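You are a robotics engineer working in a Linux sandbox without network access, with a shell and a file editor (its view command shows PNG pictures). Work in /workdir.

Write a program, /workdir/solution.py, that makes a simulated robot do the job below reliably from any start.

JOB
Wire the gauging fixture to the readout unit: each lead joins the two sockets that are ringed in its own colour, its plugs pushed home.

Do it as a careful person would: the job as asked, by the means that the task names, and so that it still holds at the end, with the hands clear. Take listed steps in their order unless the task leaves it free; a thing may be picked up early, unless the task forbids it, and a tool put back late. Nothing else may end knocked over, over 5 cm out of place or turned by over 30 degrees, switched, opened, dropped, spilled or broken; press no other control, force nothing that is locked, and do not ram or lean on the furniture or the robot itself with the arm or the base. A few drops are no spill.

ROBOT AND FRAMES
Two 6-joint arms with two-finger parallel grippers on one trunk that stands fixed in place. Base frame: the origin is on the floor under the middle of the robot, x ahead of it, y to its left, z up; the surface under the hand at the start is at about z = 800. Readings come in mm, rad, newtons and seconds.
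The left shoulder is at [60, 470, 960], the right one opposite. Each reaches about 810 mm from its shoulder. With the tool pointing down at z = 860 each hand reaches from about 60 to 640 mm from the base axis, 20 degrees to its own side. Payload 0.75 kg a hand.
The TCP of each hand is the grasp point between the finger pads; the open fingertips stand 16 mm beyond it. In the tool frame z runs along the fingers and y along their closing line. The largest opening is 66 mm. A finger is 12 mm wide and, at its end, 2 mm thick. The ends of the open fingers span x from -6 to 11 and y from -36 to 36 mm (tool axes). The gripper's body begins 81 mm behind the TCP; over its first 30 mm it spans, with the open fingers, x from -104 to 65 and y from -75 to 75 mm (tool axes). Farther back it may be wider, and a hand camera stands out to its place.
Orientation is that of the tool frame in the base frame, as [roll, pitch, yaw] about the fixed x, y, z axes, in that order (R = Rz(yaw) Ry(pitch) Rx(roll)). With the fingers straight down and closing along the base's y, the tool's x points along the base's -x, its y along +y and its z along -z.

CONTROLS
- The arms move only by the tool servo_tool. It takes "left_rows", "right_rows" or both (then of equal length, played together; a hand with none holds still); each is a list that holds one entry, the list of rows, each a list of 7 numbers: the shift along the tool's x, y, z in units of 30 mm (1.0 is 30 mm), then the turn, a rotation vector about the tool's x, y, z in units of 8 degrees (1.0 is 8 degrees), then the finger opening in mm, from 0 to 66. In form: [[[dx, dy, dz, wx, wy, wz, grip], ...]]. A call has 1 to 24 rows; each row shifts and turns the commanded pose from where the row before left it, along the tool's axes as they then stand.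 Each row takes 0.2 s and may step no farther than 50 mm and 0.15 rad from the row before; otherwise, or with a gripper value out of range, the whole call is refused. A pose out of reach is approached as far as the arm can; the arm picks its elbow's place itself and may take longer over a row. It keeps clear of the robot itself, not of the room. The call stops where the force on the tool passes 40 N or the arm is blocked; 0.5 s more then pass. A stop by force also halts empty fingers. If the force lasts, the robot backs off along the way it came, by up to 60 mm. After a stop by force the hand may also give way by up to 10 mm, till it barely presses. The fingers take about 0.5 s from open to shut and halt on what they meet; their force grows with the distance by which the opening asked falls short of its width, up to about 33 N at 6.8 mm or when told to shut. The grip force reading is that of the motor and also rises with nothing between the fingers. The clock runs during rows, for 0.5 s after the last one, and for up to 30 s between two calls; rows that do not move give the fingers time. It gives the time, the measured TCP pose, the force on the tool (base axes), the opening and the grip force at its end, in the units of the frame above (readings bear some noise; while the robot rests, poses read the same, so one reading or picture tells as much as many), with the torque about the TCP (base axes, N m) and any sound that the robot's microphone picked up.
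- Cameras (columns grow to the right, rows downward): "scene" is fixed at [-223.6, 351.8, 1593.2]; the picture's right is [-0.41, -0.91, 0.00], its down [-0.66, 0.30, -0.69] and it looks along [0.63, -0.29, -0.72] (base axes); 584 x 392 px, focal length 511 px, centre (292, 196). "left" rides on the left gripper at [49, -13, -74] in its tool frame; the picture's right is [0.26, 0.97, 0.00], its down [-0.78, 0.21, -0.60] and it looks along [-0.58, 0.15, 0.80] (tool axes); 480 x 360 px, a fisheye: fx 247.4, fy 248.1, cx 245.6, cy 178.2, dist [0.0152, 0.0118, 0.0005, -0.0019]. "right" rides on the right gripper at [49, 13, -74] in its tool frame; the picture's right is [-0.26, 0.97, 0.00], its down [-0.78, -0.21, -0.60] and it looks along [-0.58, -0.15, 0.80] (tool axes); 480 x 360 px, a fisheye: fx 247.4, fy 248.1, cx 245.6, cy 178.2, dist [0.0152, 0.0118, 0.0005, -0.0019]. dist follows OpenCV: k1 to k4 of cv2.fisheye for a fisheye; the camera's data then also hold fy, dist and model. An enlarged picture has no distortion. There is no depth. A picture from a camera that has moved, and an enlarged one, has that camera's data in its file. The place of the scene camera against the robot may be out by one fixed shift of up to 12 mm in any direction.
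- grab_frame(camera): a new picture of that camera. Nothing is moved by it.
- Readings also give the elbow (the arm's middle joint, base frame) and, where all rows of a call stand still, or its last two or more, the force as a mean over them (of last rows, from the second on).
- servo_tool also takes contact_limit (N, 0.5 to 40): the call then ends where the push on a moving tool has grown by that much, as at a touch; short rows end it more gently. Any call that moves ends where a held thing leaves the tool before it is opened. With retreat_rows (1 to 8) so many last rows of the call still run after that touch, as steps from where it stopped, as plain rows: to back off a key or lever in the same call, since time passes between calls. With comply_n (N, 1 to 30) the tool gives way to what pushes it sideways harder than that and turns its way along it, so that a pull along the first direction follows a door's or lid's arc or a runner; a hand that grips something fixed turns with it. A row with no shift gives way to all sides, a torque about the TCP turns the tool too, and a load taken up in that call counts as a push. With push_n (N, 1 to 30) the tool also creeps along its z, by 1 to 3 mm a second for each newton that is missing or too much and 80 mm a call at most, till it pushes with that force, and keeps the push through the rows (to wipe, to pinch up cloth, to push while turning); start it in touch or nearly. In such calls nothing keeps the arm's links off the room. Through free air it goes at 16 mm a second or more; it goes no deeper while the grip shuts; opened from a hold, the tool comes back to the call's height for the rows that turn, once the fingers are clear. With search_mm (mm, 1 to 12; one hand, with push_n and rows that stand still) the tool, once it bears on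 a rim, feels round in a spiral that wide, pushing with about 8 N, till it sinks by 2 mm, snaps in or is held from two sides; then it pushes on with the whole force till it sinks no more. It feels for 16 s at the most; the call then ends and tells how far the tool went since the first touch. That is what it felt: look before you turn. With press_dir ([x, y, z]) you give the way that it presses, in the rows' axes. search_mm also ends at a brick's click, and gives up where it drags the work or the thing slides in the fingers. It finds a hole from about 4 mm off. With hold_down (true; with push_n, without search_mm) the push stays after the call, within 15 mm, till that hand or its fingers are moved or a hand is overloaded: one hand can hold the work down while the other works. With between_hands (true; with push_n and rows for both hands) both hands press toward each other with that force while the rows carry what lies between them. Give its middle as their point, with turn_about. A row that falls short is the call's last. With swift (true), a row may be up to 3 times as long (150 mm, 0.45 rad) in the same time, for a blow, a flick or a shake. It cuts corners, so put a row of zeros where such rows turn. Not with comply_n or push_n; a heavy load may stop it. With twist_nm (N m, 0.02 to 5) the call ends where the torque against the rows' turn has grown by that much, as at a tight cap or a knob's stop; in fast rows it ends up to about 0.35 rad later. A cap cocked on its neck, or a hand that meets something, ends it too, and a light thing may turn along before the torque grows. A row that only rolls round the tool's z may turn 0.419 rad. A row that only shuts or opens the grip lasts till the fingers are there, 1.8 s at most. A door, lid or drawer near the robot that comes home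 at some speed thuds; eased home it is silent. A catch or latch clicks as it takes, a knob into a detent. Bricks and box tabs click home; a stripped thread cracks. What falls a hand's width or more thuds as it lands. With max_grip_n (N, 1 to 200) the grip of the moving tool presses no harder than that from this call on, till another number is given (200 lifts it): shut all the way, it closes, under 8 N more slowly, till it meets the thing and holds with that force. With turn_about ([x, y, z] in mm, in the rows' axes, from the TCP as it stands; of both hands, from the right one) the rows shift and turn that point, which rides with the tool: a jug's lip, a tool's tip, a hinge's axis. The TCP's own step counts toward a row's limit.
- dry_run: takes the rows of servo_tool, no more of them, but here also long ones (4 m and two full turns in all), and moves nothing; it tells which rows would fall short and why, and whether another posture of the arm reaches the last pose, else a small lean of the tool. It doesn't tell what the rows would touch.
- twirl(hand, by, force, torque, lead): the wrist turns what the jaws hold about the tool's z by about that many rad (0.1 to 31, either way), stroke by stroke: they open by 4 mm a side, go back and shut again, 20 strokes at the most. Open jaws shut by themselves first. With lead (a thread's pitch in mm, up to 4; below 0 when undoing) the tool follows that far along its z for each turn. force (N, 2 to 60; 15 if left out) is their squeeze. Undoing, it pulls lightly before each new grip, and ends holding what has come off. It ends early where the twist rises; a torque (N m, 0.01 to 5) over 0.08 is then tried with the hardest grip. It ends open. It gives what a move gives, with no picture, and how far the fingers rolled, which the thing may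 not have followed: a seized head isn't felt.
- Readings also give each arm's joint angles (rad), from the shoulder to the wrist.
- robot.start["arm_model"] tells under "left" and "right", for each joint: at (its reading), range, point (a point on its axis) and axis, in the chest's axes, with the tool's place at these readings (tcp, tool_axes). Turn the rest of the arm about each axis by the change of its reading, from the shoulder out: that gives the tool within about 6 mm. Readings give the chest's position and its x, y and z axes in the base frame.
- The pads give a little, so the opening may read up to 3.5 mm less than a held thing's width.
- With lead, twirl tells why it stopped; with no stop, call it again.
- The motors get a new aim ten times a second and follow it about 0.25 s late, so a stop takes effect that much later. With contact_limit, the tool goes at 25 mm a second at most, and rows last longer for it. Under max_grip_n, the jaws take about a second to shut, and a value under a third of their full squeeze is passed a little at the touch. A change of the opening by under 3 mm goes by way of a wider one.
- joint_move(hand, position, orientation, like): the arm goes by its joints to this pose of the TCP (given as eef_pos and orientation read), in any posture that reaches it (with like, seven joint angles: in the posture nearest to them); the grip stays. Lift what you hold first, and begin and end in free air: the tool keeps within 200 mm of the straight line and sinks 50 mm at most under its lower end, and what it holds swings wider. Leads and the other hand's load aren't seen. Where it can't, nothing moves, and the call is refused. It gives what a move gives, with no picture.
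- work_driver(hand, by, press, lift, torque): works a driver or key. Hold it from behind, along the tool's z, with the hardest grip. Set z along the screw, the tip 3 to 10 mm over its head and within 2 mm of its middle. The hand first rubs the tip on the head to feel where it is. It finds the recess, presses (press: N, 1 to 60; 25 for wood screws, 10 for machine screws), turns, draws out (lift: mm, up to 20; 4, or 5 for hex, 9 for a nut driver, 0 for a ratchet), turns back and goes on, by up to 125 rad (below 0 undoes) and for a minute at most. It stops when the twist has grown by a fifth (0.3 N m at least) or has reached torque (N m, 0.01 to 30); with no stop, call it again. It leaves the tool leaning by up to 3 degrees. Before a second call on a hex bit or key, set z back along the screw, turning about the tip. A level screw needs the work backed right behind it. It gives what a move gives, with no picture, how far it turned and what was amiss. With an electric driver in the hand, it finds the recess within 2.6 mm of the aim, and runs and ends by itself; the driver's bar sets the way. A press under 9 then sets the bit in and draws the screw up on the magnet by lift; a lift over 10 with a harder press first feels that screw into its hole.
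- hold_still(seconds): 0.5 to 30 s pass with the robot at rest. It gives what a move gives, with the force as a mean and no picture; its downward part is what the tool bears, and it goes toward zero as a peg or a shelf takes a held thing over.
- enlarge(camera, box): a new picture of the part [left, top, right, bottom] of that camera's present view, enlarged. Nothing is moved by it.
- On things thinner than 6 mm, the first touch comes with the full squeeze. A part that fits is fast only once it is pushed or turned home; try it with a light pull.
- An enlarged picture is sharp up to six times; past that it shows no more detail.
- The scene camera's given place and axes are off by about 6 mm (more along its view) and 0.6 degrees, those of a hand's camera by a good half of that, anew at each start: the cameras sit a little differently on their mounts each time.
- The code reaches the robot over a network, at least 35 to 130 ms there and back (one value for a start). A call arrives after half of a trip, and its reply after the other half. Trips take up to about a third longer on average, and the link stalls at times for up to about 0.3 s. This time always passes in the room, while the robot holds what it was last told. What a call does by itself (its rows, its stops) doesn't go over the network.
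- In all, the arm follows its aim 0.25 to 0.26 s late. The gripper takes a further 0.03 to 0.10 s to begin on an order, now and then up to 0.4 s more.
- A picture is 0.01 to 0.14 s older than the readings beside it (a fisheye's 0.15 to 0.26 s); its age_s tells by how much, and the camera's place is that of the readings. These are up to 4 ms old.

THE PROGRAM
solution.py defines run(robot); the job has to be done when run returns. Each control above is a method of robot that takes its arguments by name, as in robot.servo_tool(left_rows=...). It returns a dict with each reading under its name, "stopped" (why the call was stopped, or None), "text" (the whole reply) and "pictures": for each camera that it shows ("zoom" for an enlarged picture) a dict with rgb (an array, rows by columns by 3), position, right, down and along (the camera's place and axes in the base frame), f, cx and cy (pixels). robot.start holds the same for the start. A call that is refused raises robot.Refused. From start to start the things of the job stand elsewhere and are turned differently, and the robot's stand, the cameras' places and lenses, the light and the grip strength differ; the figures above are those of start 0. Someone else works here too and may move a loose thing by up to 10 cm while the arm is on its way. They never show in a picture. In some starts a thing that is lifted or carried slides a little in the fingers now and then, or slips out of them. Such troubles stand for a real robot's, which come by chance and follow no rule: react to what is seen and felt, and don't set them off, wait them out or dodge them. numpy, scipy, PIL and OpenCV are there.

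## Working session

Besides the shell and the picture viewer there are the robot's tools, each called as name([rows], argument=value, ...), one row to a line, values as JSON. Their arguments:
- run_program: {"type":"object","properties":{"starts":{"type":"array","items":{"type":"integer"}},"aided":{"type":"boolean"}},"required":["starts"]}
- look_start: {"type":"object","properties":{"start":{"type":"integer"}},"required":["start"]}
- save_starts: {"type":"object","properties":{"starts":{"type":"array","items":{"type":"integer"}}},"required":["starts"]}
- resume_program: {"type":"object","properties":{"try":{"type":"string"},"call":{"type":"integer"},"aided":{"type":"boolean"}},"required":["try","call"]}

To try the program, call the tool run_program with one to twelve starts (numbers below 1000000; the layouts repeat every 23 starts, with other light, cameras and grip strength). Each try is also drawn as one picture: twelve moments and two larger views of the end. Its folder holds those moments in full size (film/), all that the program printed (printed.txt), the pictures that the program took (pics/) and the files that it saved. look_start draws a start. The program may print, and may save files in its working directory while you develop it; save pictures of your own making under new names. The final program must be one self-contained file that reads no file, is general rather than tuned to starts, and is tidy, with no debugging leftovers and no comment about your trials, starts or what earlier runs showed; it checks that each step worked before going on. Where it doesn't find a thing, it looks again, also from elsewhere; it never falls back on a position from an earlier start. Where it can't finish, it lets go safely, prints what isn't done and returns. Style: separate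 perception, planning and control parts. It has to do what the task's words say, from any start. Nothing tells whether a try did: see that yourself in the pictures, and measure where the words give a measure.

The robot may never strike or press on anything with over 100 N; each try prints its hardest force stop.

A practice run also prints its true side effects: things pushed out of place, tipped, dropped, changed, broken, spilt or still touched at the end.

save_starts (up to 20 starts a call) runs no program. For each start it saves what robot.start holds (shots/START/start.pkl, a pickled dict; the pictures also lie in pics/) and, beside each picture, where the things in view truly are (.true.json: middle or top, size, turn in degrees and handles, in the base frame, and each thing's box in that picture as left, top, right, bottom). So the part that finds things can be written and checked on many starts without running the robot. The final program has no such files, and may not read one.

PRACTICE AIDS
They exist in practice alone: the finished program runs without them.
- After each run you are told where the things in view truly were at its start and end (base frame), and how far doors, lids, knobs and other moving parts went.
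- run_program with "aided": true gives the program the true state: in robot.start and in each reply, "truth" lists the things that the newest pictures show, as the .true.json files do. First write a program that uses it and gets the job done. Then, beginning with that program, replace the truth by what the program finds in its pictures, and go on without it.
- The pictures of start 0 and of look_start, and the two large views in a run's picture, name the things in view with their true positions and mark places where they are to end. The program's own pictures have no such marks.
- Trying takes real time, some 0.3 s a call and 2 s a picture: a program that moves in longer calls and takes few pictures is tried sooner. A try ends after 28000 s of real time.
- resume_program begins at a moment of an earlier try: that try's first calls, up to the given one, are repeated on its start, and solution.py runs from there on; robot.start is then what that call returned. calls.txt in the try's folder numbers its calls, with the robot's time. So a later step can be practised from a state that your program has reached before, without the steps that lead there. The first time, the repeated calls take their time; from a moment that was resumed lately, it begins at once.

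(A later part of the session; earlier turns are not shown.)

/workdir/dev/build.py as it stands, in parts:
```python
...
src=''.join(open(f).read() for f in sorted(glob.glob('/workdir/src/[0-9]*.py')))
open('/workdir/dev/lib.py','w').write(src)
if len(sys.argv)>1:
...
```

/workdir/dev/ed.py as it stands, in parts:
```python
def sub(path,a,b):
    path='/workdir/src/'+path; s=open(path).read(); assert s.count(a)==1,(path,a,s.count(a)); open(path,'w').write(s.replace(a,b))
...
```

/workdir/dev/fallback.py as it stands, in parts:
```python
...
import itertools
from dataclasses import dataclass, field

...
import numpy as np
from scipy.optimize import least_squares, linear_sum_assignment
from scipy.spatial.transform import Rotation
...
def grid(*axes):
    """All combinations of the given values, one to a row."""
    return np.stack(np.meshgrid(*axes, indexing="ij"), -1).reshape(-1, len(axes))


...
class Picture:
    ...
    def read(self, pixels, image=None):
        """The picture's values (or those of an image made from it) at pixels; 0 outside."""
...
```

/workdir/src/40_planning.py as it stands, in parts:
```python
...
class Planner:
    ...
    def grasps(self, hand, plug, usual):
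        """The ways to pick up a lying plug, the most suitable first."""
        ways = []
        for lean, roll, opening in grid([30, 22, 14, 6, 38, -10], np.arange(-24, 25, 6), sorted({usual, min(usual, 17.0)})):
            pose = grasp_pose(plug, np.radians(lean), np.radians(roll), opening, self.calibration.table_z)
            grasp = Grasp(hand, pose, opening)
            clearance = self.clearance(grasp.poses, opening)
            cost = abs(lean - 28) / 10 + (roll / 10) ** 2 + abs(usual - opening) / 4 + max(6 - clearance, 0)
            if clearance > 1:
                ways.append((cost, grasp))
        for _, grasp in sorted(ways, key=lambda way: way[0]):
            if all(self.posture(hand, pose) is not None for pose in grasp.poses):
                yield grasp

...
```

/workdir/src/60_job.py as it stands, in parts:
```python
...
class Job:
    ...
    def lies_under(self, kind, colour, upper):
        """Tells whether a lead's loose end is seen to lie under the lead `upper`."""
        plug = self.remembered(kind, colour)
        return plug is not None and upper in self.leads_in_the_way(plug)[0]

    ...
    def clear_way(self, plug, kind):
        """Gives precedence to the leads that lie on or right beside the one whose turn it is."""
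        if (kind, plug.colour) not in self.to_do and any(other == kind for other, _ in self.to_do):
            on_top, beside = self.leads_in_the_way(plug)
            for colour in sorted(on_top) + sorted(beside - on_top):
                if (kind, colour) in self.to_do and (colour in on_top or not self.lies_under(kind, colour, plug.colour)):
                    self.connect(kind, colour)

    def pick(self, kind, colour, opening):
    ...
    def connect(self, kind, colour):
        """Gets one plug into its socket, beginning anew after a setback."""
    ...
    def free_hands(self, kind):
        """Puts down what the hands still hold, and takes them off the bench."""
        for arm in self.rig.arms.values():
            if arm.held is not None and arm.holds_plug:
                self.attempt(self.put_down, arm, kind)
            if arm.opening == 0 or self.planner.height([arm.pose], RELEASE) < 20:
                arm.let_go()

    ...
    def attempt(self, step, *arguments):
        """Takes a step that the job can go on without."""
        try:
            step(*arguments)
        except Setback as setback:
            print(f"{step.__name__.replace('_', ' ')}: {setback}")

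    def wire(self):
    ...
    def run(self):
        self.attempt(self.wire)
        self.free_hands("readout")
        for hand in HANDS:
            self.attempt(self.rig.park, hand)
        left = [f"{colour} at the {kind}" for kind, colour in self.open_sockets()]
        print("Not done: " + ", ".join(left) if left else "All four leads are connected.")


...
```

View /workdir/runs/035_start579/pics/000_scene.png

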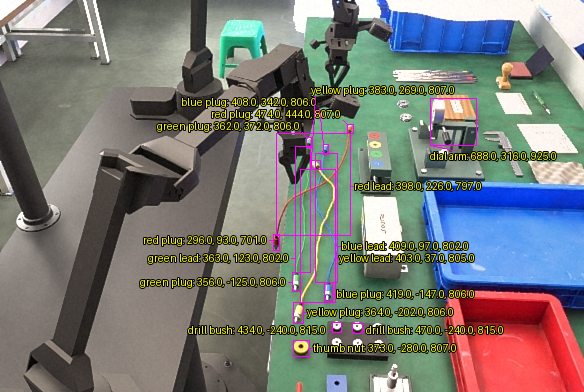

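```bash
cd /workdir; cat src/20_picture.py src/22_sockets.py
```

```text
# ======================================================================================
# Perception
# ======================================================================================

HUES = {"red": 3.0, "yellow": 50.0, "green": 132.0, "blue": 215.0}
TINTS = {"red": (1, -0.1), "yellow": (0.1, -1), "green": (-0.8, -0.6), "blue": (-0.75, 0.66)}


def stated_pose(shot):
    """The camera's pose as the robot states it."""
    axes = np.array([shot["right"], shot["down"], shot["along"]]).T
    return frame(Rotation.from_matrix(axes).as_matrix(), shot["position"])


class Picture:
    """One picture with its lens and the best known pose of its camera."""

    def __init__(self, shot, pose, hand=None, joints=None):
        self.image = cv2.GaussianBlur(np.asarray(shot["rgb"], np.float32), (0, 0), 0.7)
        self.size = np.array(self.image.shape[1::-1])
        self.focal = np.array([shot["f"], shot.get("fy", shot["f"])], float)
        self.centre = np.array([shot["cx"], shot["cy"]], float) - 0.5
        self.dist = np.array(shot["dist"]) if shot.get("model") == "fisheye" else None
        self.shot, self.pose, self.hand, self.joints = shot, pose, hand, joints
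        self.clear = np.ones(self.image.shape[:2], np.float32)
        self.brightness = self.image.max(-1)

    def paint(self):
        """How much of each colour the pixels show; in strong light, yellow burns out to white."""
        red, green, blue = np.moveaxis(self.image, -1, 0)
        warm = np.minimum(red, green)
        glare = 1.5 * np.maximum(warm + 40 - max(np.percentile(warm, 99.8), 200), 0)
        return {"red": red - green, "yellow": warm - blue + glare,
                "green": green - (red + blue) / 2, "blue": blue - (red + green) / 2}

    def shades(self):
        """For each pixel: red over green, blue over green, the log of its light, and `clear`."""
        red, green, blue = np.moveaxis(self.image / (self.brightness[..., None] + 40), -1, 0)
        return np.dstack([red - green, blue - green, np.log(self.brightness + 20), self.clear])

    @property
    def eye(self):
        return self.pose[:3, 3]

    def _bend(self, angle):
        return np.polyval(np.r_[self.dist[::-1], 1.0], angle * angle)

    def project(self, points):
        """Pixels of points; those behind the camera land far outside of the picture."""
        local = (points - self.eye) @ self.pose[:3, :3]
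        if self.dist is None:
            flat = local[..., :2] / np.maximum(local[..., 2:], 1e-3)
        else:
            radius = np.hypot(local[..., 0], local[..., 1]) + 1e-9
            angle = np.arctan2(radius, local[..., 2])
            stretch = np.where(angle < 1.15, angle * self._bend(angle), 50.0)
            flat = local[..., :2] * (stretch / radius)[..., None]
        return self.centre + self.focal * flat

    def rays(self, pixels):
        """Unit vectors through pixels, in the camera's axes."""
        flat = (pixels - self.centre) / self.focal
        if self.dist is not None:
            radius = norm(flat)[..., None] + 1e-12
            angle = radius
            for _ in range(8):
                angle = radius / self._bend(angle)
            flat = flat * np.tan(np.minimum(angle, 1.5)) / radius
        return unit(np.concatenate([flat, np.ones_like(flat[..., :1])], -1))

    def inside(self, pixels, margin=0):
        return np.all((pixels >= margin) & (pixels <= self.size - 1 - margin), -1)

    def hide_fingers(self, tool, width):
        """Marks the pixels that the fingers cover as not clear."""
        for side in (-1, 1):
            corners = apply(tool, finger_corners(width, side))
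            for near, far in zip(corners, corners[1:]):
                pixels = np.clip(self.project(np.linspace(near, far, 4)), -3000, 3000)
                cv2.fillConvexPoly(self.clear, cv2.convexHull(pixels.reshape(-1, 2).astype(int)), 0)

    def box_around(self, point, radius):
        """The square part of the picture that shows a point with its surroundings."""
        half = int(np.clip(self.focal[0] * radius / norm(point - self.eye), 30, 170))
        middle = np.clip(self.project(point), half, self.size - half).astype(int)
        return [int(value) for value in np.r_[middle - half, middle + half]]

    def read(self, pixels, image=None):
        """The picture's values (or those of an image made from it) at pixels; 0 outside."""
        image = self.image if image is None else image
        flat = np.clip(pixels, -9, 9999).reshape(-1, 2).astype(np.float32)
        padded = np.pad(flat, ((0, -len(flat) % 1024), (0, 0))).reshape(-1, 1024, 2)
        values = cv2.remap(image, padded, None, cv2.INTER_LINEAR)
        return values.reshape(-1, *image.shape[2:])[:len(flat)].reshape(
            pixels.shape[:-1] + image.shape[2:])

    def sample(self, points, image=None):
        return self.read(self.project(points), image)

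    def top_view(self, height):
        """A map of a level plane with cells of 1.5 mm: places, shades and how well they show."""
        xs, ys = (self.eye[k] + np.arange(-330, 330, 1.5) for k in (0, 1))
        places = grid(xs, ys, [height]).reshape(len(xs), len(ys), 3)
        shades = self.sample(places, self.shades)
        return places, shades, shades[..., 3] * (norm(places - self.eye) < 1.8 * (self.eye[2] - height))


def hue_and_saturation(rgb):
    hsv = cv2.cvtColor(np.asarray(rgb, np.float32).reshape(-1, 1, 3), cv2.COLOR_RGB2HSV)
    hsv = hsv.reshape(np.shape(rgb))
    return hsv[..., 0], hsv[..., 1]


def hue_gap(hue, colour):
    return np.abs((hue - HUES[colour] + 180) % 360 - 180)


def name_tint(tint):
    """The lead's colour that a tint stands for; yellow is the one that burns out to white."""
    return "yellow" if norm(tint) < 0.11 else max(COLOURS, key=lambda colour: tint @ TINTS[colour])


def peaks(score, least, window):
    """Indices of the local maxima of a map, the highest first."""
    score = score.astype(np.float32)
    top = (score >= cv2.dilate(score, np.ones((window, window)))) & (score > least)
    return np.argwhere(top)[np.argsort(-score[top])]


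def peak_offset(values, index):
    """The sub-sample place of the maximum at `index` in each row of values."""
    rows, index = np.arange(len(values)), np.clip(index, 1, values.shape[1] - 2)
    before, at, after = (values[rows, index + k] for k in (-1, 0, 1))
    return index + np.clip(0.5 * (after - before) / np.maximum(2 * at - before - after, 1e-6), -1, 1)


# ---------------------------------------------------------------- sockets

def face_directions(device, count):
    """Unit vectors all round, in the face that holds the device's sockets."""
    turn = np.arange(count) * 2 * np.pi / count
    across = np.cross(device.inward, device.row)
    return np.outer(np.cos(turn), device.row) + np.outer(np.sin(turn), across)


def ring_likeness(picture, device, centres):
    """How much each place looks like a dark hole in an even ring, and that ring's colour."""
    around = face_directions(device, 10)
    ring = picture.sample(centres[..., None, :] + 9.5 * around)
    outer = picture.sample(centres[..., None, :] + 16.5 * around)
    colour = np.median(ring, -2)
    spread = np.median(norm(ring - colour[..., None, :]), -1)
    contrast = np.percentile(norm(outer - ring), 30, -1)
    bright = colour.max(-1)
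    dark = 1 - picture.sample(centres).max(-1) / (bright + 1)
    likeness = np.clip(dark / 0.35, 0, 1) * contrast / (contrast + 2 * spread + 15)
    return likeness * (bright > 60), colour


def socket_is_empty(picture, device, colour):
    """Tells whether a socket's hole shows."""
    places = device.socket(colour) + np.r_[np.zeros((1, 3)), 1.5 * face_directions(device, 6)]
    return ring_likeness(picture, device, places)[0].max() > 0.45


def name_colours(samples):
    """Gives the four colours to four rings; also tells the worst misfit in degrees of hue."""
    hue, saturation = hue_and_saturation(samples)
    cost = np.array([hue_gap(hue, c) for c in COLOURS]).T * np.minimum(saturation / 0.2, 1)[:, None]
    rows, columns = linear_sum_assignment(cost ** 2)
    if np.sort(saturation)[1] < 0.1:
        return None, np.inf
    return tuple(COLOURS[c] for c in columns), cost[rows, columns].max()


def looks_like_its_kind(picture, device):
    """The readout has a dark display beside its rings, where the fixture is plain."""
    beside = np.outer(np.arange(0, 28, 2), UP if device.kind == "readout" else level(device.yaw))
    midway = (device.sockets[1:] + device.sockets[:-1]) / 2
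    strips = np.median(picture.sample(midway + beside[:, None], picture.brightness), 1)
    return (strips.min() < 0.78 * strips[0]) == (device.kind == "readout")


def find_device(picture, kind, table_z):
    """Searches a picture for a row of four differently ringed sockets at the device's height."""
    height = table_z + SOCKET_HEIGHT[kind]
    xs, ys = np.arange(280, 700, 2.0), picture.eye[1] + np.arange(-330, 330, 2.0)
    places = grid(xs, ys, [height]).reshape(len(xs), len(ys), 3)
    likeness, colour = ring_likeness(picture, Device(kind, places[0, 0], 0.0), places)
    found = tuple(peaks(likeness, 0.15, 7)[:40].T)
    places, likeness, colour = places[found], likeness[found], colour[found]
    best, best_score = None, 1.0
    for first, last in itertools.permutations(range(len(places)), 2):
        span = places[last] - places[first]
        if abs(norm(span) / (3 * SOCKET_PITCH) - 1) > 0.2 or unit(span)[1] < 0.7:
            continue
        gaps = norm(np.linspace(places[first], places[last], 4)[:, None] - places)
        row = gaps.argmin(1)
        if gaps.min(1).max() > 6 or likeness[row].sum() < best_score:
            continue
        colours, misfit = name_colours(colour[row])
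        device = Device(kind, places[row].mean(0), np.arctan2(-span[0], span[1]), colours)
        if misfit < 35 and looks_like_its_kind(picture, device):
            best, best_score = device, likeness[row].sum()
    return best


def track_row(picture, device, reach):
    """The device, shifted within its face and scaled about the camera to fit its rings."""
    across = np.cross(device.inward, device.row)
    steps = np.arange(-reach, reach + 1, 1.5)
    trials = grid(steps, steps, np.arange(-2, 3) * reach / 400, np.arange(-2, 3) * reach / 600)
    along = (np.arange(4) - 1.5) * SOCKET_PITCH
    centres = (device.middle
               + (trials[:, :1] + (1 + trials[:, 2:3]) * along)[..., None] * device.row
               + (trials[:, 1:2] + trials[:, 3:] * along)[..., None] * across)
    steps = np.arange(-reach - 12, reach + 12.1, 1.0), np.arange(-reach - 75, reach + 75.1, 1.0)
    plane = grid(*steps).reshape(len(steps[0]), -1, 2)
    likeness, _ = ring_likeness(picture, device, device.middle + plane @ [across, device.row])
    cells = (centres - device.middle) @ np.array([device.row, across]).T - plane[0, 0, ::-1]
    scores = picture.read(cells, likeness.astype(np.float32))
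    best = scores.sum(1).argmax()
    return centres[best], scores[best]


def measure_ring(picture, device, centre, colour, reach=3.0):
    """Fits a circle to the rim of the ring near `centre`: its middle and how unsure that is."""
    around = face_directions(device, 60)
    step = 0.25
    radii = np.arange(RING_RADIUS - reach - 2.5, RING_RADIUS + reach + 2.6, step)
    pixels = picture.project(centre + radii[:, None] * around[:, None])
    profile = picture.read(pixels)
    slope = norm(profile[:, 4:] - profile[:, :-4])
    radii = radii[2:-2]
    hue, saturation = hue_and_saturation(profile[:, np.maximum(np.arange(len(radii)) - 4, 0)])
    pale = (saturation < 0.15) & (profile[:, :-4].max(-1) > 170)
    slope *= ((hue_gap(hue, colour) < 35) | pale) & picture.inside(pixels, 3).all(1)[:, None]
    flat = around @ np.array([around[0], around[15]]).T

    shifts = grid(*[np.arange(-reach, reach + 0.1, 0.5)] * 2)
    index = np.rint((RING_RADIUS + shifts @ flat.T - radii[0]) / step).astype(int)
    votes = np.minimum(slope, 30)[np.arange(60), np.clip(index, 0, len(radii) - 1)]
    shift = shifts[votes.sum(1).argmax()]

    near = np.abs(radii - (RING_RADIUS + flat @ shift)[:, None]) < 1.3
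    index = (slope * near).argmax(1)
    edges = (radii[0] + step * peak_offset(slope, index))[:, None] * flat
    clear = slope[np.arange(60), index] > 8
    fit, weight = np.r_[shift, RING_RADIUS], clear * 1.0
    noise = 0.25 + 0.3 * norm(centre - picture.eye) / picture.focal[0]
    for _ in range(6):
        offsets = edges - fit[:2]
        misfit = norm(offsets) - fit[2]
        weight = clear / (1 + (misfit / noise) ** 2) ** 2
        design = np.c_[unit(offsets), np.ones(60)]
        normal = design.T @ (design * weight[:, None]) + np.diag([0.01, 0.01, 3.0])
        fit += np.linalg.solve(normal, design.T @ (weight * misfit) + [0, 0, 3 * (RING_RADIUS - fit[2])])
    if weight.sum() < 20 or abs(fit[2] - RING_RADIUS) > 0.8:
        return None
    spread = np.sqrt(np.linalg.eigvalsh(np.linalg.inv(normal)[:2, :2])[-1])
    return centre + fit[0] * around[0] + fit[1] * around[15], spread


def sight_rings(picture, device, reach):
    """The rings that a picture shows: each one's number, ray from the camera and weight."""
    if (device.middle - picture.eye) @ device.inward < 0.12 * norm(device.middle - picture.eye):
        return []
    centres, scores = device.sockets, np.zeros(4)
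    if reach > 3:
        centres, scores = track_row(picture, device, reach)
        if np.sort(scores)[-2] < 0.2:
            return []
    sightings = []
    for number, (centre, colour) in enumerate(zip(centres, device.colours)):
        ring = measure_ring(picture, device, centre, colour)
        if ring is not None or scores[number] > 0.4:
            centre, spread = ring or (centre, 1.5)
            sightings.append((number, unit(centre - picture.eye) @ picture.pose[:3, :3], min(1.0, 0.25 / spread)))
    return sightings
```

```bash
cd /workdir; cat src/24_plugs.py; awk 'length>110{print FILENAME": "FNR": "length}' src/*.py | wc -l; awk 'length>120{print FILENAME": "FNR": "length}' src/*.py; python -m pyflakes dev/lib.py 2>&1 | head
```

```text
# ---------------------------------------------------------------- plugs

def plug_points(eye, face, axis, along, radius, turn):
    """Points on plugs; `turn` runs round each plug from the side that faces the eye."""
    face, axis = face[..., None, :], axis[..., None, :]
    side = unit(np.cross(axis, eye - face))
    near = np.cross(side, axis)
    out = np.cos(turn)[:, None] * near + np.sin(turn)[:, None] * side
    return face + along[:, None] * axis + radius[:, None] * out


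def plug_samples(picture, face, axis, along, radius, degrees):
    """A picture's shades at all combinations of these places on each plug."""
    pattern = grid(along, radius, np.radians(degrees)).T
    return picture.sample(plug_points(picture.eye, face, axis, *pattern), picture.shades)


def blackness(shades):
    """High for dark grey, lower for what is light or, like a shadow on the mat, coloured."""
    return -shades[..., 2] - 1.5 * norm(shades[..., :2])


def plug_likeness(picture, face, axis):
    """Scores plug poses, whatever the colour, by how pin, band, barrel and boot stand out."""
    look = functools.partial(plug_samples, picture, face, axis)
    flanks = look([-4, -9, -15, -22], [PLUG_RADIUS + 3], [-90, 90])
    shoulders, beside_pin = look([-31, -35], [7.0], [-90, 90]), look([5, 8], [6.0], [-90, 90])
    ground = np.median(np.concatenate([flanks, shoulders, beside_pin], -2), -2, keepdims=True)

    def unlike(shades):
        change = shades - ground
        return norm(change[..., :2]) + 0.3 * np.maximum(change[..., 2], 0)

    def metallic(shades):
        return unlike(shades) * np.clip(1.6 - 3 * norm(shades[..., :2]), 0.3, 1)

    def lowest(values, share):
        return np.sort(values, -1)[..., :round(share * values.shape[-1])].mean(-1)

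    pin, band = look([3, 6], [2.5], [-20, 20]), look([-3.5, -7], [PLUG_RADIUS], [-40, 0, 40])
    barrel = look([-12, -18, -23.5], [PLUG_RADIUS], [-50, -20, 20, 50])
    boot, cable = look([-29.5, -32, -34], [3.0], [-25, 25]), look([-40], [-3, -1, 1, 3], [90])
    black, plain = blackness(boot).mean(-1), lowest(unlike(flanks), 0.6)
    cues = np.stack([(lowest(metallic(pin), 0.75) - lowest(unlike(beside_pin), 0.75)) / 0.1,
                     (lowest(metallic(band), 0.67) - plain) / 0.15,
                     (lowest(unlike(barrel), 0.85) - plain) / 0.06,
                     (black + lowest(-blackness(barrel), 0.5)) / 1.0,
                     (black - np.median(blackness(shoulders), -1)) / 0.8,
                     (black - blackness(cable).mean(-1)) / 0.6], -1).clip(0)
    clear = np.concatenate([pin, band, barrel, boot], -2)[..., 3].mean(-1) > 0.85
    return clear * np.prod(cues / (1 + cues), -1) ** (1 / 3)


def plug_colour(picture, face, axis):
    """The colour of a barrel, judged against its metal band."""
    look = functools.partial(plug_samples, picture, face, axis)
    barrel = look([-13, -18, -23], [PLUG_RADIUS], np.arange(-60, 61, 20))
    band = look([-5.3], [PLUG_RADIUS], [-30, 0, 30])
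    return name_tint(barrel.mean(0)[:2] - 0.5 * np.median(band, 0)[:2])


def outline_marks(eye, plug, held):
    """Marks on the borders of a plug's parts that show well from the eye.

    Each is: along, radius, turn (degrees), a step along and a step outward that lead into the
    part, and whether that part is the black boot. Fingers shade a held plug's flanks.
    """
    ahead = (eye - plug.face) @ plug.axis
    rim = np.degrees(np.arccos(PLUG_RADIUS / max(norm(np.cross(eye - plug.face, plug.axis)), PLUG_RADIUS)))
    arc = np.arange(-60, 61, 15)
    flanks = [-1.2, -9.6] if held else [-1.2, *np.arange(-23.5, -10, 2.2)]
    marks = [(s, PLUG_RADIUS, d, 0, -1, 0) for s in flanks for d in (-rim, rim)]
    marks += [(-25.4, 5.9, d, 0.7, -0.7, 0) for d in (-rim, rim)]
    marks += [(-0.35, 6.1, d, -0.7, -0.7, 0) for d in (-rim, rim)]
    marks += [(s, 4 + 0.17 * (s - BARREL_END), d, 0, -1, 1) for s in (-28, -31, -34) for d in (-rim, rim)]
    marks += [(0, 5.7, d, -1, 0, 0) for d in (arc[1:-1] if ahead < 0 else (-135, -120, 120, 135))]
    marks += [(COLLAR_END, 6.6, d, 1, 0, 0) for d in arc]
    marks += [(BAND_END, 6.6, d, -1, 0, 0) for d in arc]
    marks += [(BARREL_END, 5.3 if ahead > BARREL_END else 4.0, d, 1, 0, 0) for d in arc[1:-1]]
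    marks += [(BOOT_END, 2.3 if ahead > BOOT_END else 2.0, d, -1, 0, 0) for d in (-25, 0, 25)]
    return np.array(marks, float).T


def outline_pixels(picture, plug, marks, inward=0):
    along, radius = marks[0] + inward * marks[3], marks[1] + inward * marks[4]
    return picture.project(plug_points(picture.eye, plug.face, plug.axis, along, radius, np.radians(marks[2])))


def outline_paint(picture, pixels, colour, black):
    """How much of a plug's colour the pixels show, or of the boot's where `black` says so."""
    return np.where(black, -0.6 * picture.read(pixels, picture.brightness), picture.read(pixels, picture.paint[colour]))


def outline_edges(picture, plug, marks, reach):
    """The edges near a plug's outline: pixels, inward normals, pixels per mm, validity."""
    edge = outline_pixels(picture, plug, marks)
    normals = unit(outline_pixels(picture, plug, marks, 1) - edge)
    scale = picture.focal[0] / norm(plug.face - picture.eye)
    span = max(reach * scale, 1.5) + 1.5
    steps = np.linspace(-span, span, 2 * int(2 * span) + 1)
    pixels = edge[:, None] + steps[:, None] * normals[:, None]
    profile = outline_paint(picture, pixels, plug.colour, marks[5][:, None])
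    rise = profile[:, 4:] - profile[:, :-4]
    index = (rise * (1 - 0.4 * (steps[2:-2] / span) ** 2)).argmax(1)
    offset = steps[2] + peak_offset(rise, index) * (steps[1] - steps[0])
    valid = (rise.max(1) > 6) & (index > 0) & (index < rise.shape[1] - 1) & picture.inside(edge, span)
    return edge + offset[:, None] * normals, normals, scale, valid


def fit_plug(picture, start, expected, up, spreads, held=False):
    """Fits a plug's outline to a picture, beginning at `start`.

    `spreads` tell how far it may be from `expected`: along its axis, sideways and toward `up`
    (mm), and turned sideways and upward (rad). The score is the share of edges that fit.
    """
    side = unit(np.cross(up, expected.axis))
    basis = np.array([expected.axis, side, np.cross(expected.axis, side)])
    middle, spreads = BARREL_END / 2, np.array(spreads, float)

    def plug_of(values):
        axis = unit(expected.axis + np.tan(values[3:]) @ basis[1:])
        return Plug(start.colour, expected.at(middle) + values[:3] @ basis - middle * axis, axis)

    def misfits(values):
        return ((outline_pixels(picture, plug_of(values), marks) - edges) * normals).sum(1)

    turned = basis @ start.axis
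    values = np.r_[basis @ (start.at(middle) - expected.at(middle)), np.arctan2(turned[1:], turned[0])]
    for reach in (1.6, 1.2, 0.8, 0.5):
        marks = outline_marks(picture.eye, plug_of(values), held)
        edges, normals, scale, valid = outline_edges(picture, plug_of(values), marks, reach)
        noise = 0.3 + 0.07 * scale
        for _ in range(3):
            base = misfits(values)
            slopes = np.array([(misfits(values + step) - base) * 1e3 for step in np.eye(5) * 1e-3]).T
            weights = valid / (1 + (base / (0.4 + 0.4 * reach * scale)) ** 2) ** 2 / noise ** 2
            normal = slopes.T @ (slopes * weights[:, None]) + np.diag(spreads ** -2)
            values = values - np.linalg.solve(normal, slopes.T @ (weights * base) + values / spreads ** 2)
    plug = plug_of(values)
    plug.score = float(np.mean(valid & (np.abs(misfits(values)) < 0.5 + 0.25 * scale)))
    return plug


def fit_lying_plug(picture, face, axis):
    """The plug that fits best near a guess, if any does; a tilted one has to fit better than a flat one."""
    def paint(inward):
        points = plug_points(picture.eye, faces, axes, *(marks[:2] + inward * marks[3:5]), np.radians(marks[2]))
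        return outline_paint(picture, picture.project(points), guess.colour, marks[5])

    guess, heading = Plug(plug_colour(picture, face, axis), face, axis), np.arctan2(axis[1], axis[0])
    marks = outline_marks(picture.eye, guess, held=False)
    trials = grid(np.arange(-3.6, 4, 1.2), np.arange(-3.6, 4, 1.2), np.arange(-0.21, 0.25, 0.07))
    axes = level(heading + trials[:, 2]) * norm(axis[:2]) + axis * UP
    faces = guess.at(GRIP_AT) + trials[:, :2] @ level(heading + np.array([0, np.pi / 2])) - GRIP_AT * axes
    rise = paint(0.9) - paint(-0.9)
    starts = [Plug(guess.colour, faces[k], axes[k]) for k in np.argsort(-(rise / (np.abs(rise) + 12)).mean(1))[:2]]
    spreads, handicap = ([5, 5, 1.5, 0.3, 0.1], 0.15) if axis[2] else ([5, 5, 0.4, 0.3, 0.02], 0)
    best = max((fit_plug(picture, start, start, UP, spreads) for start in starts), key=lambda plug: plug.score)
    best.score -= handicap
    return best if best.score > 0.42 and plug_colour(picture, best.face, best.axis) == best.colour else None


def poses_with_boot(eye, place, pitch):
    """Faces and axes of plugs that rest on the table at a pitch and show their boot near a place."""
    along, radii = np.array([(PIN_LENGTH - 2, 2.5), (0, PLUG_RADIUS), (BARREL_END, PLUG_RADIUS), (BOOT_END, 2.3)]).T
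    rise = np.max(radii * np.cos(pitch) - (along - BOOT_MIDDLE) * np.sin(pitch)) - PLUG_RADIUS
    trials = grid([-2, 0, 2], [-2, 0, 2], np.arange(0, 2 * np.pi, 0.09))
    axes = level(trials[:, 2]) * np.cos(pitch) + UP * np.sin(pitch)
    return place + rise * (eye - place) / (eye - place)[2] + trials * [1, 1, 0] - BOOT_MIDDLE * axes, axes


def plug_with_boot(picture, place):
    """The plug that has its boot near a dark spot on the table, if any has; it may be propped up."""
    best = None
    for pitch, tries in ((0, 3), (-0.25, 2), (-0.5, 2), (0.2, 1)):
        faces, axes = poses_with_boot(picture.eye, place, pitch)
        likeness = plug_likeness(picture, faces, axes)
        if pitch == 0 and likeness.max() < 0.15:
            break
        for _ in range(tries):
            likeliest = likeness.argmax()
            if likeness[likeliest] < (0.27 if pitch else 0.2):
                break
            plugs = best, fit_lying_plug(picture, faces[likeliest], axes[likeliest])
            best = max(filter(None, plugs), key=lambda plug: plug.score, default=None)
            if best and best.score > 0.7:
                return best
            likeness[axes @ axes[likeliest] > np.cos(0.15)] = 0
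    return best


def find_lying_plugs(picture, floor):
    """The plugs that a picture shows lying at the height of a floor, the surest first."""
    places, shades, clear = picture.top_view(floor + PLUG_RADIUS)
    disc = cv2.getStructuringElement(cv2.MORPH_ELLIPSE, (11, 11))
    dark = cv2.morphologyEx(blackness(shades), cv2.MORPH_TOPHAT, disc)
    spots = peaks(cv2.GaussianBlur(dark * clear, (0, 0), 1.2), 0.25, 5)[:80]
    plugs = [plug_with_boot(picture, place) for place in places[tuple(spots.T)]]
    plugs = sorted(filter(None, plugs), key=lambda plug: -plug.score)
    return [plug for k, plug in enumerate(plugs)
            if all(norm(plug.at(GRIP_AT) - other.at(GRIP_AT)) > 10 for other in plugs[:k])]


def trace_cable(picture, plug, floor, length=200):
    """Follows a lying plug's cable: a point for each mm, and how much of the cable shows there."""
    def tints(points):
        return picture.sample(points, picture.shades)[..., :3] * [1, 1, 0.25]

    def likeness(points, headings):
        across = np.multiply.outer([-1, 0, 1], level(headings + np.pi / 2))
        return np.exp(-(norm(tints(points + across) - own).min(0) / spread) ** 2)

    start, heading = np.r_[plug.at(BOOT_END)[:2], floor + 1.5 * CABLE_RADIUS], np.arctan2(*-plug.axis[1::-1])
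    beside = tints(start + grid(np.arange(3, 14), [-9, -1, 0, 1, 9]) @ level(heading + np.array([0, np.pi / 2])))
    own, ground = np.median(beside.reshape(-1, 5, 3)[:, 1:4], (0, 1)), np.median(beside[::5], 0)
    spread = 0.55 * norm(own - ground) + 0.01
    paths, headings, scores = start[None, None], np.array([[heading]]), np.zeros(1)
    bends = np.linspace(-0.24, 0.24, 7)
    for _ in range(length // 5):
        parents, bend = np.repeat(np.arange(len(paths)), len(bends)), np.tile(bends, len(paths))
        ways = headings[parents, -1] + bend
        steps = paths[parents, -1:] + np.arange(1, 6)[:, None] * level(ways)[:, None]
        gains = scores[parents] + likeness(steps, ways[:, None]).mean(1) - 4 * bend ** 2
        best = np.argsort(-gains)
        cells = np.rint(np.c_[steps[best, -1, :2], ways[best] / 0.08])
        best = best[np.sort(np.unique(cells, axis=0, return_index=True)[1])[:300]]
        paths, scores = np.hstack([paths[parents[best]], steps[best]]), gains[best]
        headings = np.c_[headings[parents[best]], np.repeat(ways[best, None], 5, 1)]
    return paths[0], likeness(paths[0], headings[0])


def leads_on_top(picture, plug, floor):
    """The colours of the leads that lie across a plug's cable near the plug."""
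    points, likeness = trace_cable(picture, plug, floor)
    shades = picture.sample(points, picture.shades)
    shown = np.flatnonzero(np.convolve(likeness > 0.4, np.ones(3), "same") == 3)
    colours = set()
    for before, after in zip(np.r_[-1, shown], shown):
        gap = shades[before + 1:after]
        if 3 < len(gap) < 40 and gap[:, 3].min() > 0.5 and likeness[before + 1:after].min() < 0.1:
            colours.add(name_tint(gap[len(gap) // 2, :2]))
    return colours - {plug.colour}


def leads_beside(picture, plug):
    """The colours of the leads that lie where the fingers would close on a plug."""
    def shades_at(offsets):
        return plug_samples(picture, plug.face, plug.axis, np.arange(-24, -7), offsets, [-90, 90])

    mat = np.median(shades_at(np.arange(9, 30)), 0)
    names = [name_tint(shade[:2] - 0.3 * mat[:2]) for shade in shades_at(np.arange(8.5, 14))
             if shade[3] > 0.5 and shade[2] > mat[2] - 0.1 and norm(shade[:2] - mat[:2]) > 0.1]
    return {colour for colour in COLOURS if names.count(colour) > 20} - {plug.colour}


def plugs_behind(plug, others):
    """The colours of the plugs that lie against a plug's tail."""
    tail = plug.at(np.arange(-60, BARREL_END, 3))[:, None, :2]
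    return {other.colour for other in others
            if norm(tail - other.at(np.arange(BARREL_END, 0, 3))[:, :2]).min() < 9} - {plug.colour}


def find_held_plug(picture, tool, expected):
    """The plug between the fingers, in the tool frame; it may have slid or swung there."""
    trials = grid(np.arange(-12, 12.1, 2), [-2, 0, 2], np.radians(np.arange(-32, 33, 8)))
    best = expected
    for slide, rise, swing in trials[np.argsort(norm(trials * [1, 1.5, 15]))]:
        axis = rot([0, swing, 0]) @ unit(expected.axis * [1, 0, 1])
        middle = expected.at(BARREL_END / 2) * [1, 0, 1] - rise * UP
        start = Plug(expected.colour, middle + (slide - BARREL_END / 2) * axis, axis).moved(tool)
        plug = fit_plug(picture, start, start, -tool[:3, 2], [5, 2, 4, 0.05, 0.3], held=True)
        if best is expected or plug.score > best.score:
            best = plug.moved(inverse(tool))
        if best.score > 0.8:
            break
    return best


def find_socketed_plug(picture, device, colour):
    """The plug of that colour as it fits best in line with its socket."""
    home = Plug(colour, device.socket(colour), device.inward)
    starts = [Plug(colour, home.at(-gap), home.axis) for gap in np.arange(0, 10, 1.5)]
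    plugs = [fit_plug(picture, start, start, picture.eye - home.face, [5, 1.5, 0.3, 0.05, 0.02])
             for start in starts]
    return max(plugs, key=lambda plug: plug.score)


# ---------------------------------------------------------------- fingers

def sight_fingers(shots, mount, width):
    """Finds the fingers' outline: they alone stay dark through all of one hand's pictures.

    Gives points on the fingers and, for each, the normal of the plane of sight that holds it.
    """
    picture = Picture(dict(shots[0], rgb=np.max([shot["rgb"] for shot in shots], 0)), mount)
    light = np.log(picture.brightness + 20)
    points, ahead, outward = [], [], []
    for side in (-1, 1):
        corners = finger_corners(width, side)[:2].reshape(-1, 3)
        pixels = picture.project(corners)
        hull = cv2.convexHull(pixels.astype(np.float32), returnPoints=False)[:, 0]
        for a, b in zip(hull, np.roll(hull, -1)):
            line = corners[b] - corners[a]
            if min(a, b) < 4 and norm(line) > 5:
                normal = unit(pixels[b] - pixels[a]) @ [[0, -1], [1, 0]]
                for share in np.linspace(0.08, 0.92, 14):
                    if (corners[a] + share * line)[2] > -8:
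                        points.append(corners[a] + share * line)
                        ahead.append(points[-1] + unit(line))
                        outward.append(normal * np.sign(normal @ (pixels[a] - pixels.mean(0))))
    points, ahead, outward = np.array(points), np.array(ahead), np.array(outward)

    shift = np.zeros(3)
    for step, count in ((1.5, 8), (0.5, 4)):
        steps = np.arange(-count, count + 1) * step
        shifts = shift + grid(steps, steps, steps * 1.4) @ picture.pose[:3, :3].T
        pixels = picture.project(points + shifts[:, None])
        gap = outward * step * 3.5
        rise = picture.read(pixels + gap, light) - picture.read(pixels - gap, light)
        shift = shifts[(np.clip(rise, -0.5, 0.6) * picture.inside(pixels, 9)).sum(1).argmax()]

    pixels, steps = picture.project(points + shift), np.arange(-6, 6.1, 0.5)
    profile = picture.read(pixels[:, None] + steps[:, None] * outward[:, None], picture.brightness)
    rise = profile[:, 4:] - profile[:, :-4]
    found = (rise.max(1) > 15) & picture.inside(pixels, 8)
    edges = pixels + (steps[2] + 0.5 * peak_offset(rise, rise.argmax(1)))[:, None] * outward
    along = edges + picture.project(ahead + shift) - pixels
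    return points[found], unit(np.cross(picture.rays(edges), picture.rays(along)))[found]


24
src/40_planning.py: 213: 124
src/60_job.py: 139: 121
python3.13: No module named pyflakes
```

```bash
cd /workdir; cat > /tmp/e.py <<'EOF'
import sys; sys.path.insert(0,'/workdir/dev')
from ed import *
sub('60_job.py','''        self.attempt(self.wire)
        self.free_hands("readout")
''','''        try:
            self.wire()
        except Exception as trouble:   # whatever it was, the hands have to let go and get clear
            print(f"Stopped: {trouble}")
        self.free_hands("readout")
''')
sub('60_job.py','''                if (kind, colour) in self.to_do and (colour in on_top or not self.lies_under(kind, colour, plug.colour)):
                    self.connect(kind, colour)
''','''                if (kind, colour) not in self.to_do:
                    continue
                if colour in on_top or not self.lies_under(kind, colour, plug.colour):
                    self.connect(kind, colour)
''')
sub('40_planning.py','''        ways = []
        for lean, roll, opening in grid([30, 22, 14, 6, 38, -10], np.arange(-24, 25, 6), sorted({usual, min(usual, 17.0)})):
''','''        ways, openings = [], sorted({usual, min(usual, 17.0)})
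        for lean, roll, opening in grid([30, 22, 14, 6, 38, -10], np.arange(-24, 25, 6), openings):
''')
EOF
python /tmp/e.py; python dev/build.py; python dev/build.py final; mkdir -p dev/v6; cp src/* dev/v6/; cp solution.py dev/fallback.py
cat > /tmp/unused.py <<'EOF'
import ast,re,collections
s=open('/workdir/solution.py').read(); t=ast.parse(s)
uses=collections.Counter(); defs=set()
for n in ast.walk(t):
    if isinstance(n,ast.Name): (uses.update([n.id]) if isinstance(n.ctx,ast.Load) else defs.add(n.id))
    if isinstance(n,ast.Attribute): (uses.update([n.attr]) if isinstance(n.ctx,ast.Load) else defs.add(n.attr))
    if isinstance(n,(ast.FunctionDef,ast.ClassDef)): defs.add(n.name)
    if isinstance(n,ast.alias): defs.add(n.asname or n.name)
print('unused',[d for d in defs if not uses[d]])
for f in ast.walk(t):
    if isinstance(f,ast.FunctionDef):
        ld={n.id for n in ast.walk(f) if isinstance(n,ast.Name) and isinstance(n.ctx,ast.Load)}
        st={n.id for n in ast.walk(f) if isinstance(n,ast.Name) and isinstance(n.ctx,ast.Store)}|{a.arg for a in f.args.args}
        if st-ld-{'_','self'}: print(f.name,st-ld)
EOF
python /tmp/unused.py; cat dev/rec.py; grep -n "stopped\|SETBACK" runs/032_start487/my.txt | cut -c1-200
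```

```text
unused ['field', 'least_squares', '_', '__init__']
import pickle, cv2, numpy as np, time
class Rec:
    """records every reply (pictures as jpg-free png) for offline work"""
    def __init__(s,robot):
        s._r=robot; s.start=robot.start; s.Refused=robot.Refused; s._f=open('log.pkl','wb'); s._n=0
        s._dump('start',{},robot.start)
    def _dump(s,name,kw,r):
        d=dict(r)
        if d.get('pictures'):
            d['pictures']={c:{**p,'rgb':cv2.imencode('.png',np.ascontiguousarray(p['rgb']))[1]} for c,p in d['pictures'].items()}
        pickle.dump((s._n,name,kw,d),s._f); s._f.flush(); s._n+=1
    def note(s,tag,data):
        pickle.dump((s._n-1,'note',{'tag':tag},data),s._f); s._f.flush()
    def __getattr__(s,name):
        f=getattr(s._r,name)
        def g(**kw):
            r=f(**kw); s._dump(name,kw,r); return r
        return g
def read(path,decode=True):
    out=[]
    with open(path,'rb') as f:
        while True:
            try: e=pickle.load(f)
            except (EOFError,pickle.UnpicklingError): break
            if decode and e[1]!='note':
                for p in (e[3].get('pictures') or {}).values(): p['rgb']=cv2.imdecode(p['rgb'],1)
            out.append(e)
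    return out
109:201 413.1 take SETBACK the fingers did not get beside the plug
110:201 413.1 lay_anew SETBACK the fingers did not get beside the plug
132:255 557.1 take SETBACK the fingers did not get beside the plug
133:255 557.1 lay_anew SETBACK the fingers did not get beside the plug
237:433 957.7    ! servo_tool stopped in row 1 (left hand): the force on the tool passed its limit at 40 N (the readings are from after the stop); the commanded pose is now the measured one 
238:434 958.8 take SETBACK the plug slipped out as it was lifted
244:448 984.5 line_up SETBACK the plug slipped out
264:506 1155.1 line_up SETBACK the plug slipped out
265:506 1155.1 lay_anew SETBACK the plug slipped out
```

```bash
cd /workdir; python - <<'EOF'
import sys; sys.path.insert(0,'/workdir/dev')
from ed import *
sub('10_geometry.py','from dataclasses import dataclass, field','from dataclasses import dataclass')
sub('10_geometry.py','from scipy.optimize import least_squares, linear_sum_assignment','from scipy.optimize import linear_sum_assignment')
EOF
python dev/build.py; python dev/build.py final; cp src/* dev/v6/; cp solution.py dev/fallback.py; cat dev/build.py; sed -n '1,3p;262,275p;340,348p' runs/034_start705/calls.txt | cut -c1-160; awk '$1>=478 && $1<=600' runs/034_start705/my.txt | grep -v "settle\|press\|find_held\|snap$\|note_plugs -> \[\]" | cut -c1-170 | head -40
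```

```text
import glob,sys
src=''.join(open(f).read() for f in sorted(glob.glob('/workdir/src/[0-9]*.py')))
open('/workdir/dev/lib.py','w').write(src)
if len(sys.argv)>1:
    open('/workdir/solution.py','w').write(src.rstrip()+'\n' if sys.argv[1]=='final' else src+'\n\n'+open(sys.argv[1]).read().replace('DROP=0','DROP='+(sys.argv[2:]+['0'])[0]))
1 0.8 s joint_move
2 1.6 s joint_move
3 5.5 s servo_tool
262 525.0 s servo_tool
263 525.1 s grab_frame
264 528.3 s servo_tool
265 528.4 s grab_frame
266 534.8 s servo_tool
267 540.2 s servo_tool
268 545.1 s servo_tool
269 546.5 s servo_tool
270 547.9 s servo_tool
271 550.3 s servo_tool
272 555.8 s servo_tool
273 559.1 s servo_tool
274 561.3 s servo_tool
275 564.3 s servo_tool
340 715.8 s servo_tool
341 716.8 s servo_tool
342 718.2 s servo_tool
343 720.5 s servo_tool
344 726.0 s servo_tool
345 728.6 s servo_tool
346 733.2 s servo_tool
347 734.0 s joint_move
348 735.5 s servo_tool
484 1010.7 note_plugs -> [<b [364.4 -34.5 806.5] h-1 p0 s0.74>] 
487 1021.8 note_plugs -> [<b [366.2 -35.3 807.2] h1 p-0 s0.80>] 
487 1021.8 close_in <b [364.4 -34.5 806.5] h-1 p0 s0.74> readout 17.00 -> [<b [366.2 -35.3 807.2] h1 p-0 s0.80> <G r o17 lean30 roll0>] 
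492 1028.3 take -> None <b [17.8 -0.8 20.8] h0 p30 s0.80>11.5
496 1031.8 line_up -> <I <b [17.7  0.4 17.3] h1 p37 s0.98> d[-0.   0.   0.2] side[0.0, 0.0, 1.0]> 
502 1039.3 enter -> True [-1.8  0.7  5.2]  w11.5
506 1043.6 push -> True [-1.2  0.6  0.4] snap w11.5
508 1046.3 connect readout blue -> None 
550 1168.6 finish_leads readout blue -> None 
556 1190.6    ! servo_tool  pop
556 1190.6 pull_out readout blue ->  [65.5, 11.5]
556 1190.6 hoist -> [[ 1.1  0.4  0.7  0.   0.6 -1.7] [ 1.   0.3  1.   0.   0.7 -1.7] [ 0.9  0.   1.5  0.   1.1 -1.7]] right[array([ 361. ,   94.8, 1332.3]), array([ 361.3
565 1218.8 line_up -> <I <b [18.   0.  20.3] h-0 p31 s1.00> d[ 0. -0.  0.] side[0.0, 0.0, 1.0]> 
570 1225.6 enter -> True [-1.8  0.5  5.1]  w11.5
575 1231.0 push -> True [-1.9  0.8  0.4] snap w11.5
577 1234.2 lay_anew fixture blue 21.00 -> None 
590 1276.6 note_plugs -> [<b [298.4  94.1 806.6] h139 p-0 s0.74>] 
593 1285.6 note_plugs -> [<b [298.9  94.3 806.6] h141 p-1 s0.95>] 
593 1285.6 close_in <b [298.4  94.1 806.6] h139 p-0 s0.74> fixture 21.00 -> [<b [298.9  94.3 806.6] h141 p-1 s0.95> <G l o21 lean22 roll6>] 
599 1293.2 take -> None <b [16.9 -1.1 20.4] h-0 p24 s0.95>11.5
```

```bash
cd /workdir; awk '$1>=250 && $1<=350' runs/034_start700/my.txt | grep -v "settle\|press\|find_held\|snap$\|note_plugs -> \[\]" | cut -c1-260 | head -30
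```

```text
250 491.5    ! DROP at [485.8 146.4 930.1]
250 491.5 line_up SETBACK a move was stopped: dropped
255 499.2 note_plugs -> [<r [347.1 167.4 807.7] h85 p-0 s0.97> <b [390.9 137.5 807.8] h107 p-1 s0.95> <g [303. 222. 808.] h84 p1 s0.90>] 
257 502.5 note_plugs -> [<b [390.5 137.4 808. ] h108 p1 s1.00> <r [346.9 166.9 807.8] h85 p-0 s0.66>] 
259 507.1 note_plugs -> [<r [347.4 167.6 807.7] h85 p-1 s0.91> <g [303.4 222.5 807.6] h83 p-1 s0.86> <b [391.2 137.3 807.7] h107 p-1 s0.81>] 
262 515.2 note_plugs -> [<b [391.1 135.6 807.3] h107 p-2 s0.70> <g [301.1 221.8 807.8] h86 p0 s0.62> <r [346.7 166.1 808.1] h86 p1 s0.62>] 
265 523.9 note_plugs -> [<r [347.6 167.4 807.5] h85 p-2 s0.86>] 
268 532.5 note_plugs -> [<b [390.9 135.6 807.5] h107 p-2 s0.64> <r [346.  166.5 807.5] h87 p-1 s0.57>] 
274 550.4 note_plugs -> [<b [390.9 136.  807.9] h109 p0 s0.80> <r [346.8 166.5 808. ] h86 p1 s0.75>] 
280 567.5 note_plugs -> [<b [389.5 134.7 807.8] h114 p-0 s0.57>] 
291 594.3 finish_leads readout yellow -> None 
297 615.7    ! servo_tool  pop
297 615.7 pull_out readout yellow ->  [65.8, 11.6]
297 615.7 hoist -> [[ 1.1  0.5  0.5  0.   0.6 -1.6] [ 1.1  0.4  0.9  0.   0.6 -1.6] [ 0.9  0.1  1.5  0.   1.  -1.6]] right[array([ 352.1,  116.5, 1332.5]), array([ 352. ,   96.4, 1247.5]), array([ 351.5,  -83.8, 1087.7])]
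306 642.4 line_up -> <I <y [17.5  0.3 20.7] h1 p28 s0.94> d[ 0.   0.4 -1.5] side[0.0, 0.0, 1.0]> 
309 646.7 enter -> True [2.  1.6 4.1]  w11.6
312 650.1 push -> True [1.7 1.2 0.5] snap w11.6
314 652.7 lay_anew fixture yellow 25.00 -> None 
314 652.7 connect fixture yellow -> None 
318 667.1 note_plugs -> [<b [391.  137.3 807.1] h108 p0 s1.00>] 
320 669.7 note_plugs -> [<b [391.4 137.2 807.1] h108 p0 s1.00>] 
320 669.7 close_in <b [380.3 119.6 807.7] h118 p-2 s0.90> fixture 21.00 -> [<b [391.4 137.2 807.1] h108 p0 s1.00> <G l o21 lean22 roll6>] 
326 677.5 take -> None <b [18.2 -0.6 20.5] h0 p22 s1.00>11.3
329 684.5 line_up -> <I <b [17.6  0.1 19.4] h0 p23 s1.00> d[-0.3 -0.6  0. ] side[-0.99, 0.11, 0.0]> 
332 689.3 enter -> True [-0.2  0.1 -0.4] snap w11.3
334 691.9 push -> True [ 0.   0.  -0.2] snap w11.3
336 694.5 connect fixture blue -> None 
339 701.9 note_plugs -> [<r [347.4 167.8 808. ] h84 p1 s0.97> <g [302.1 222.1 807.7] h84 p1 s0.89> <y [330.5 126.6 807.3] h10 p-0 s0.77>] 
339 701.9 leads_in_the_way <g [301.1 221.8 807.8] h86 p0 s0.62> -> [{'yellow'} set()] 
341 705.3 note_plugs -> [<g [302.5 222.3 807. ] h84 p-1 s0.93>] 
```

```bash
cd /workdir; python dev/build.py final; md5sum solution.py; tail -22 solution.py; grep -n "open(\|pickle\|import" solution.py
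```

```text
6f6cfd3deea1cd164baa743e50e0d897  solution.py
            self.to_do = self.open_sockets()
            while self.to_do:
                self.connect(*self.to_do[0])
            for kind in OWN_HAND:
                self.attempt(self.inspect, kind)
            if not self.open_sockets():
                return

    def run(self):
        try:
            self.wire()
        except Exception as trouble:   # whatever it was, the hands have to let go and get clear
            print(f"Stopped: {trouble}")
        self.free_hands("readout")
        for hand in HANDS:
            self.attempt(self.rig.park, hand)
        left = [f"{colour} at the {kind}" for kind, colour in self.open_sockets()]
        print("Not done: " + ", ".join(left) if left else "All four leads are connected.")


def run(robot):
    Job(robot).run()
9:import functools
10:import itertools
11:from dataclasses import dataclass
13:import cv2
14:import numpy as np
15:from scipy.optimize import linear_sum_assignment
16:from scipy.spatial.transform import Rotation
```

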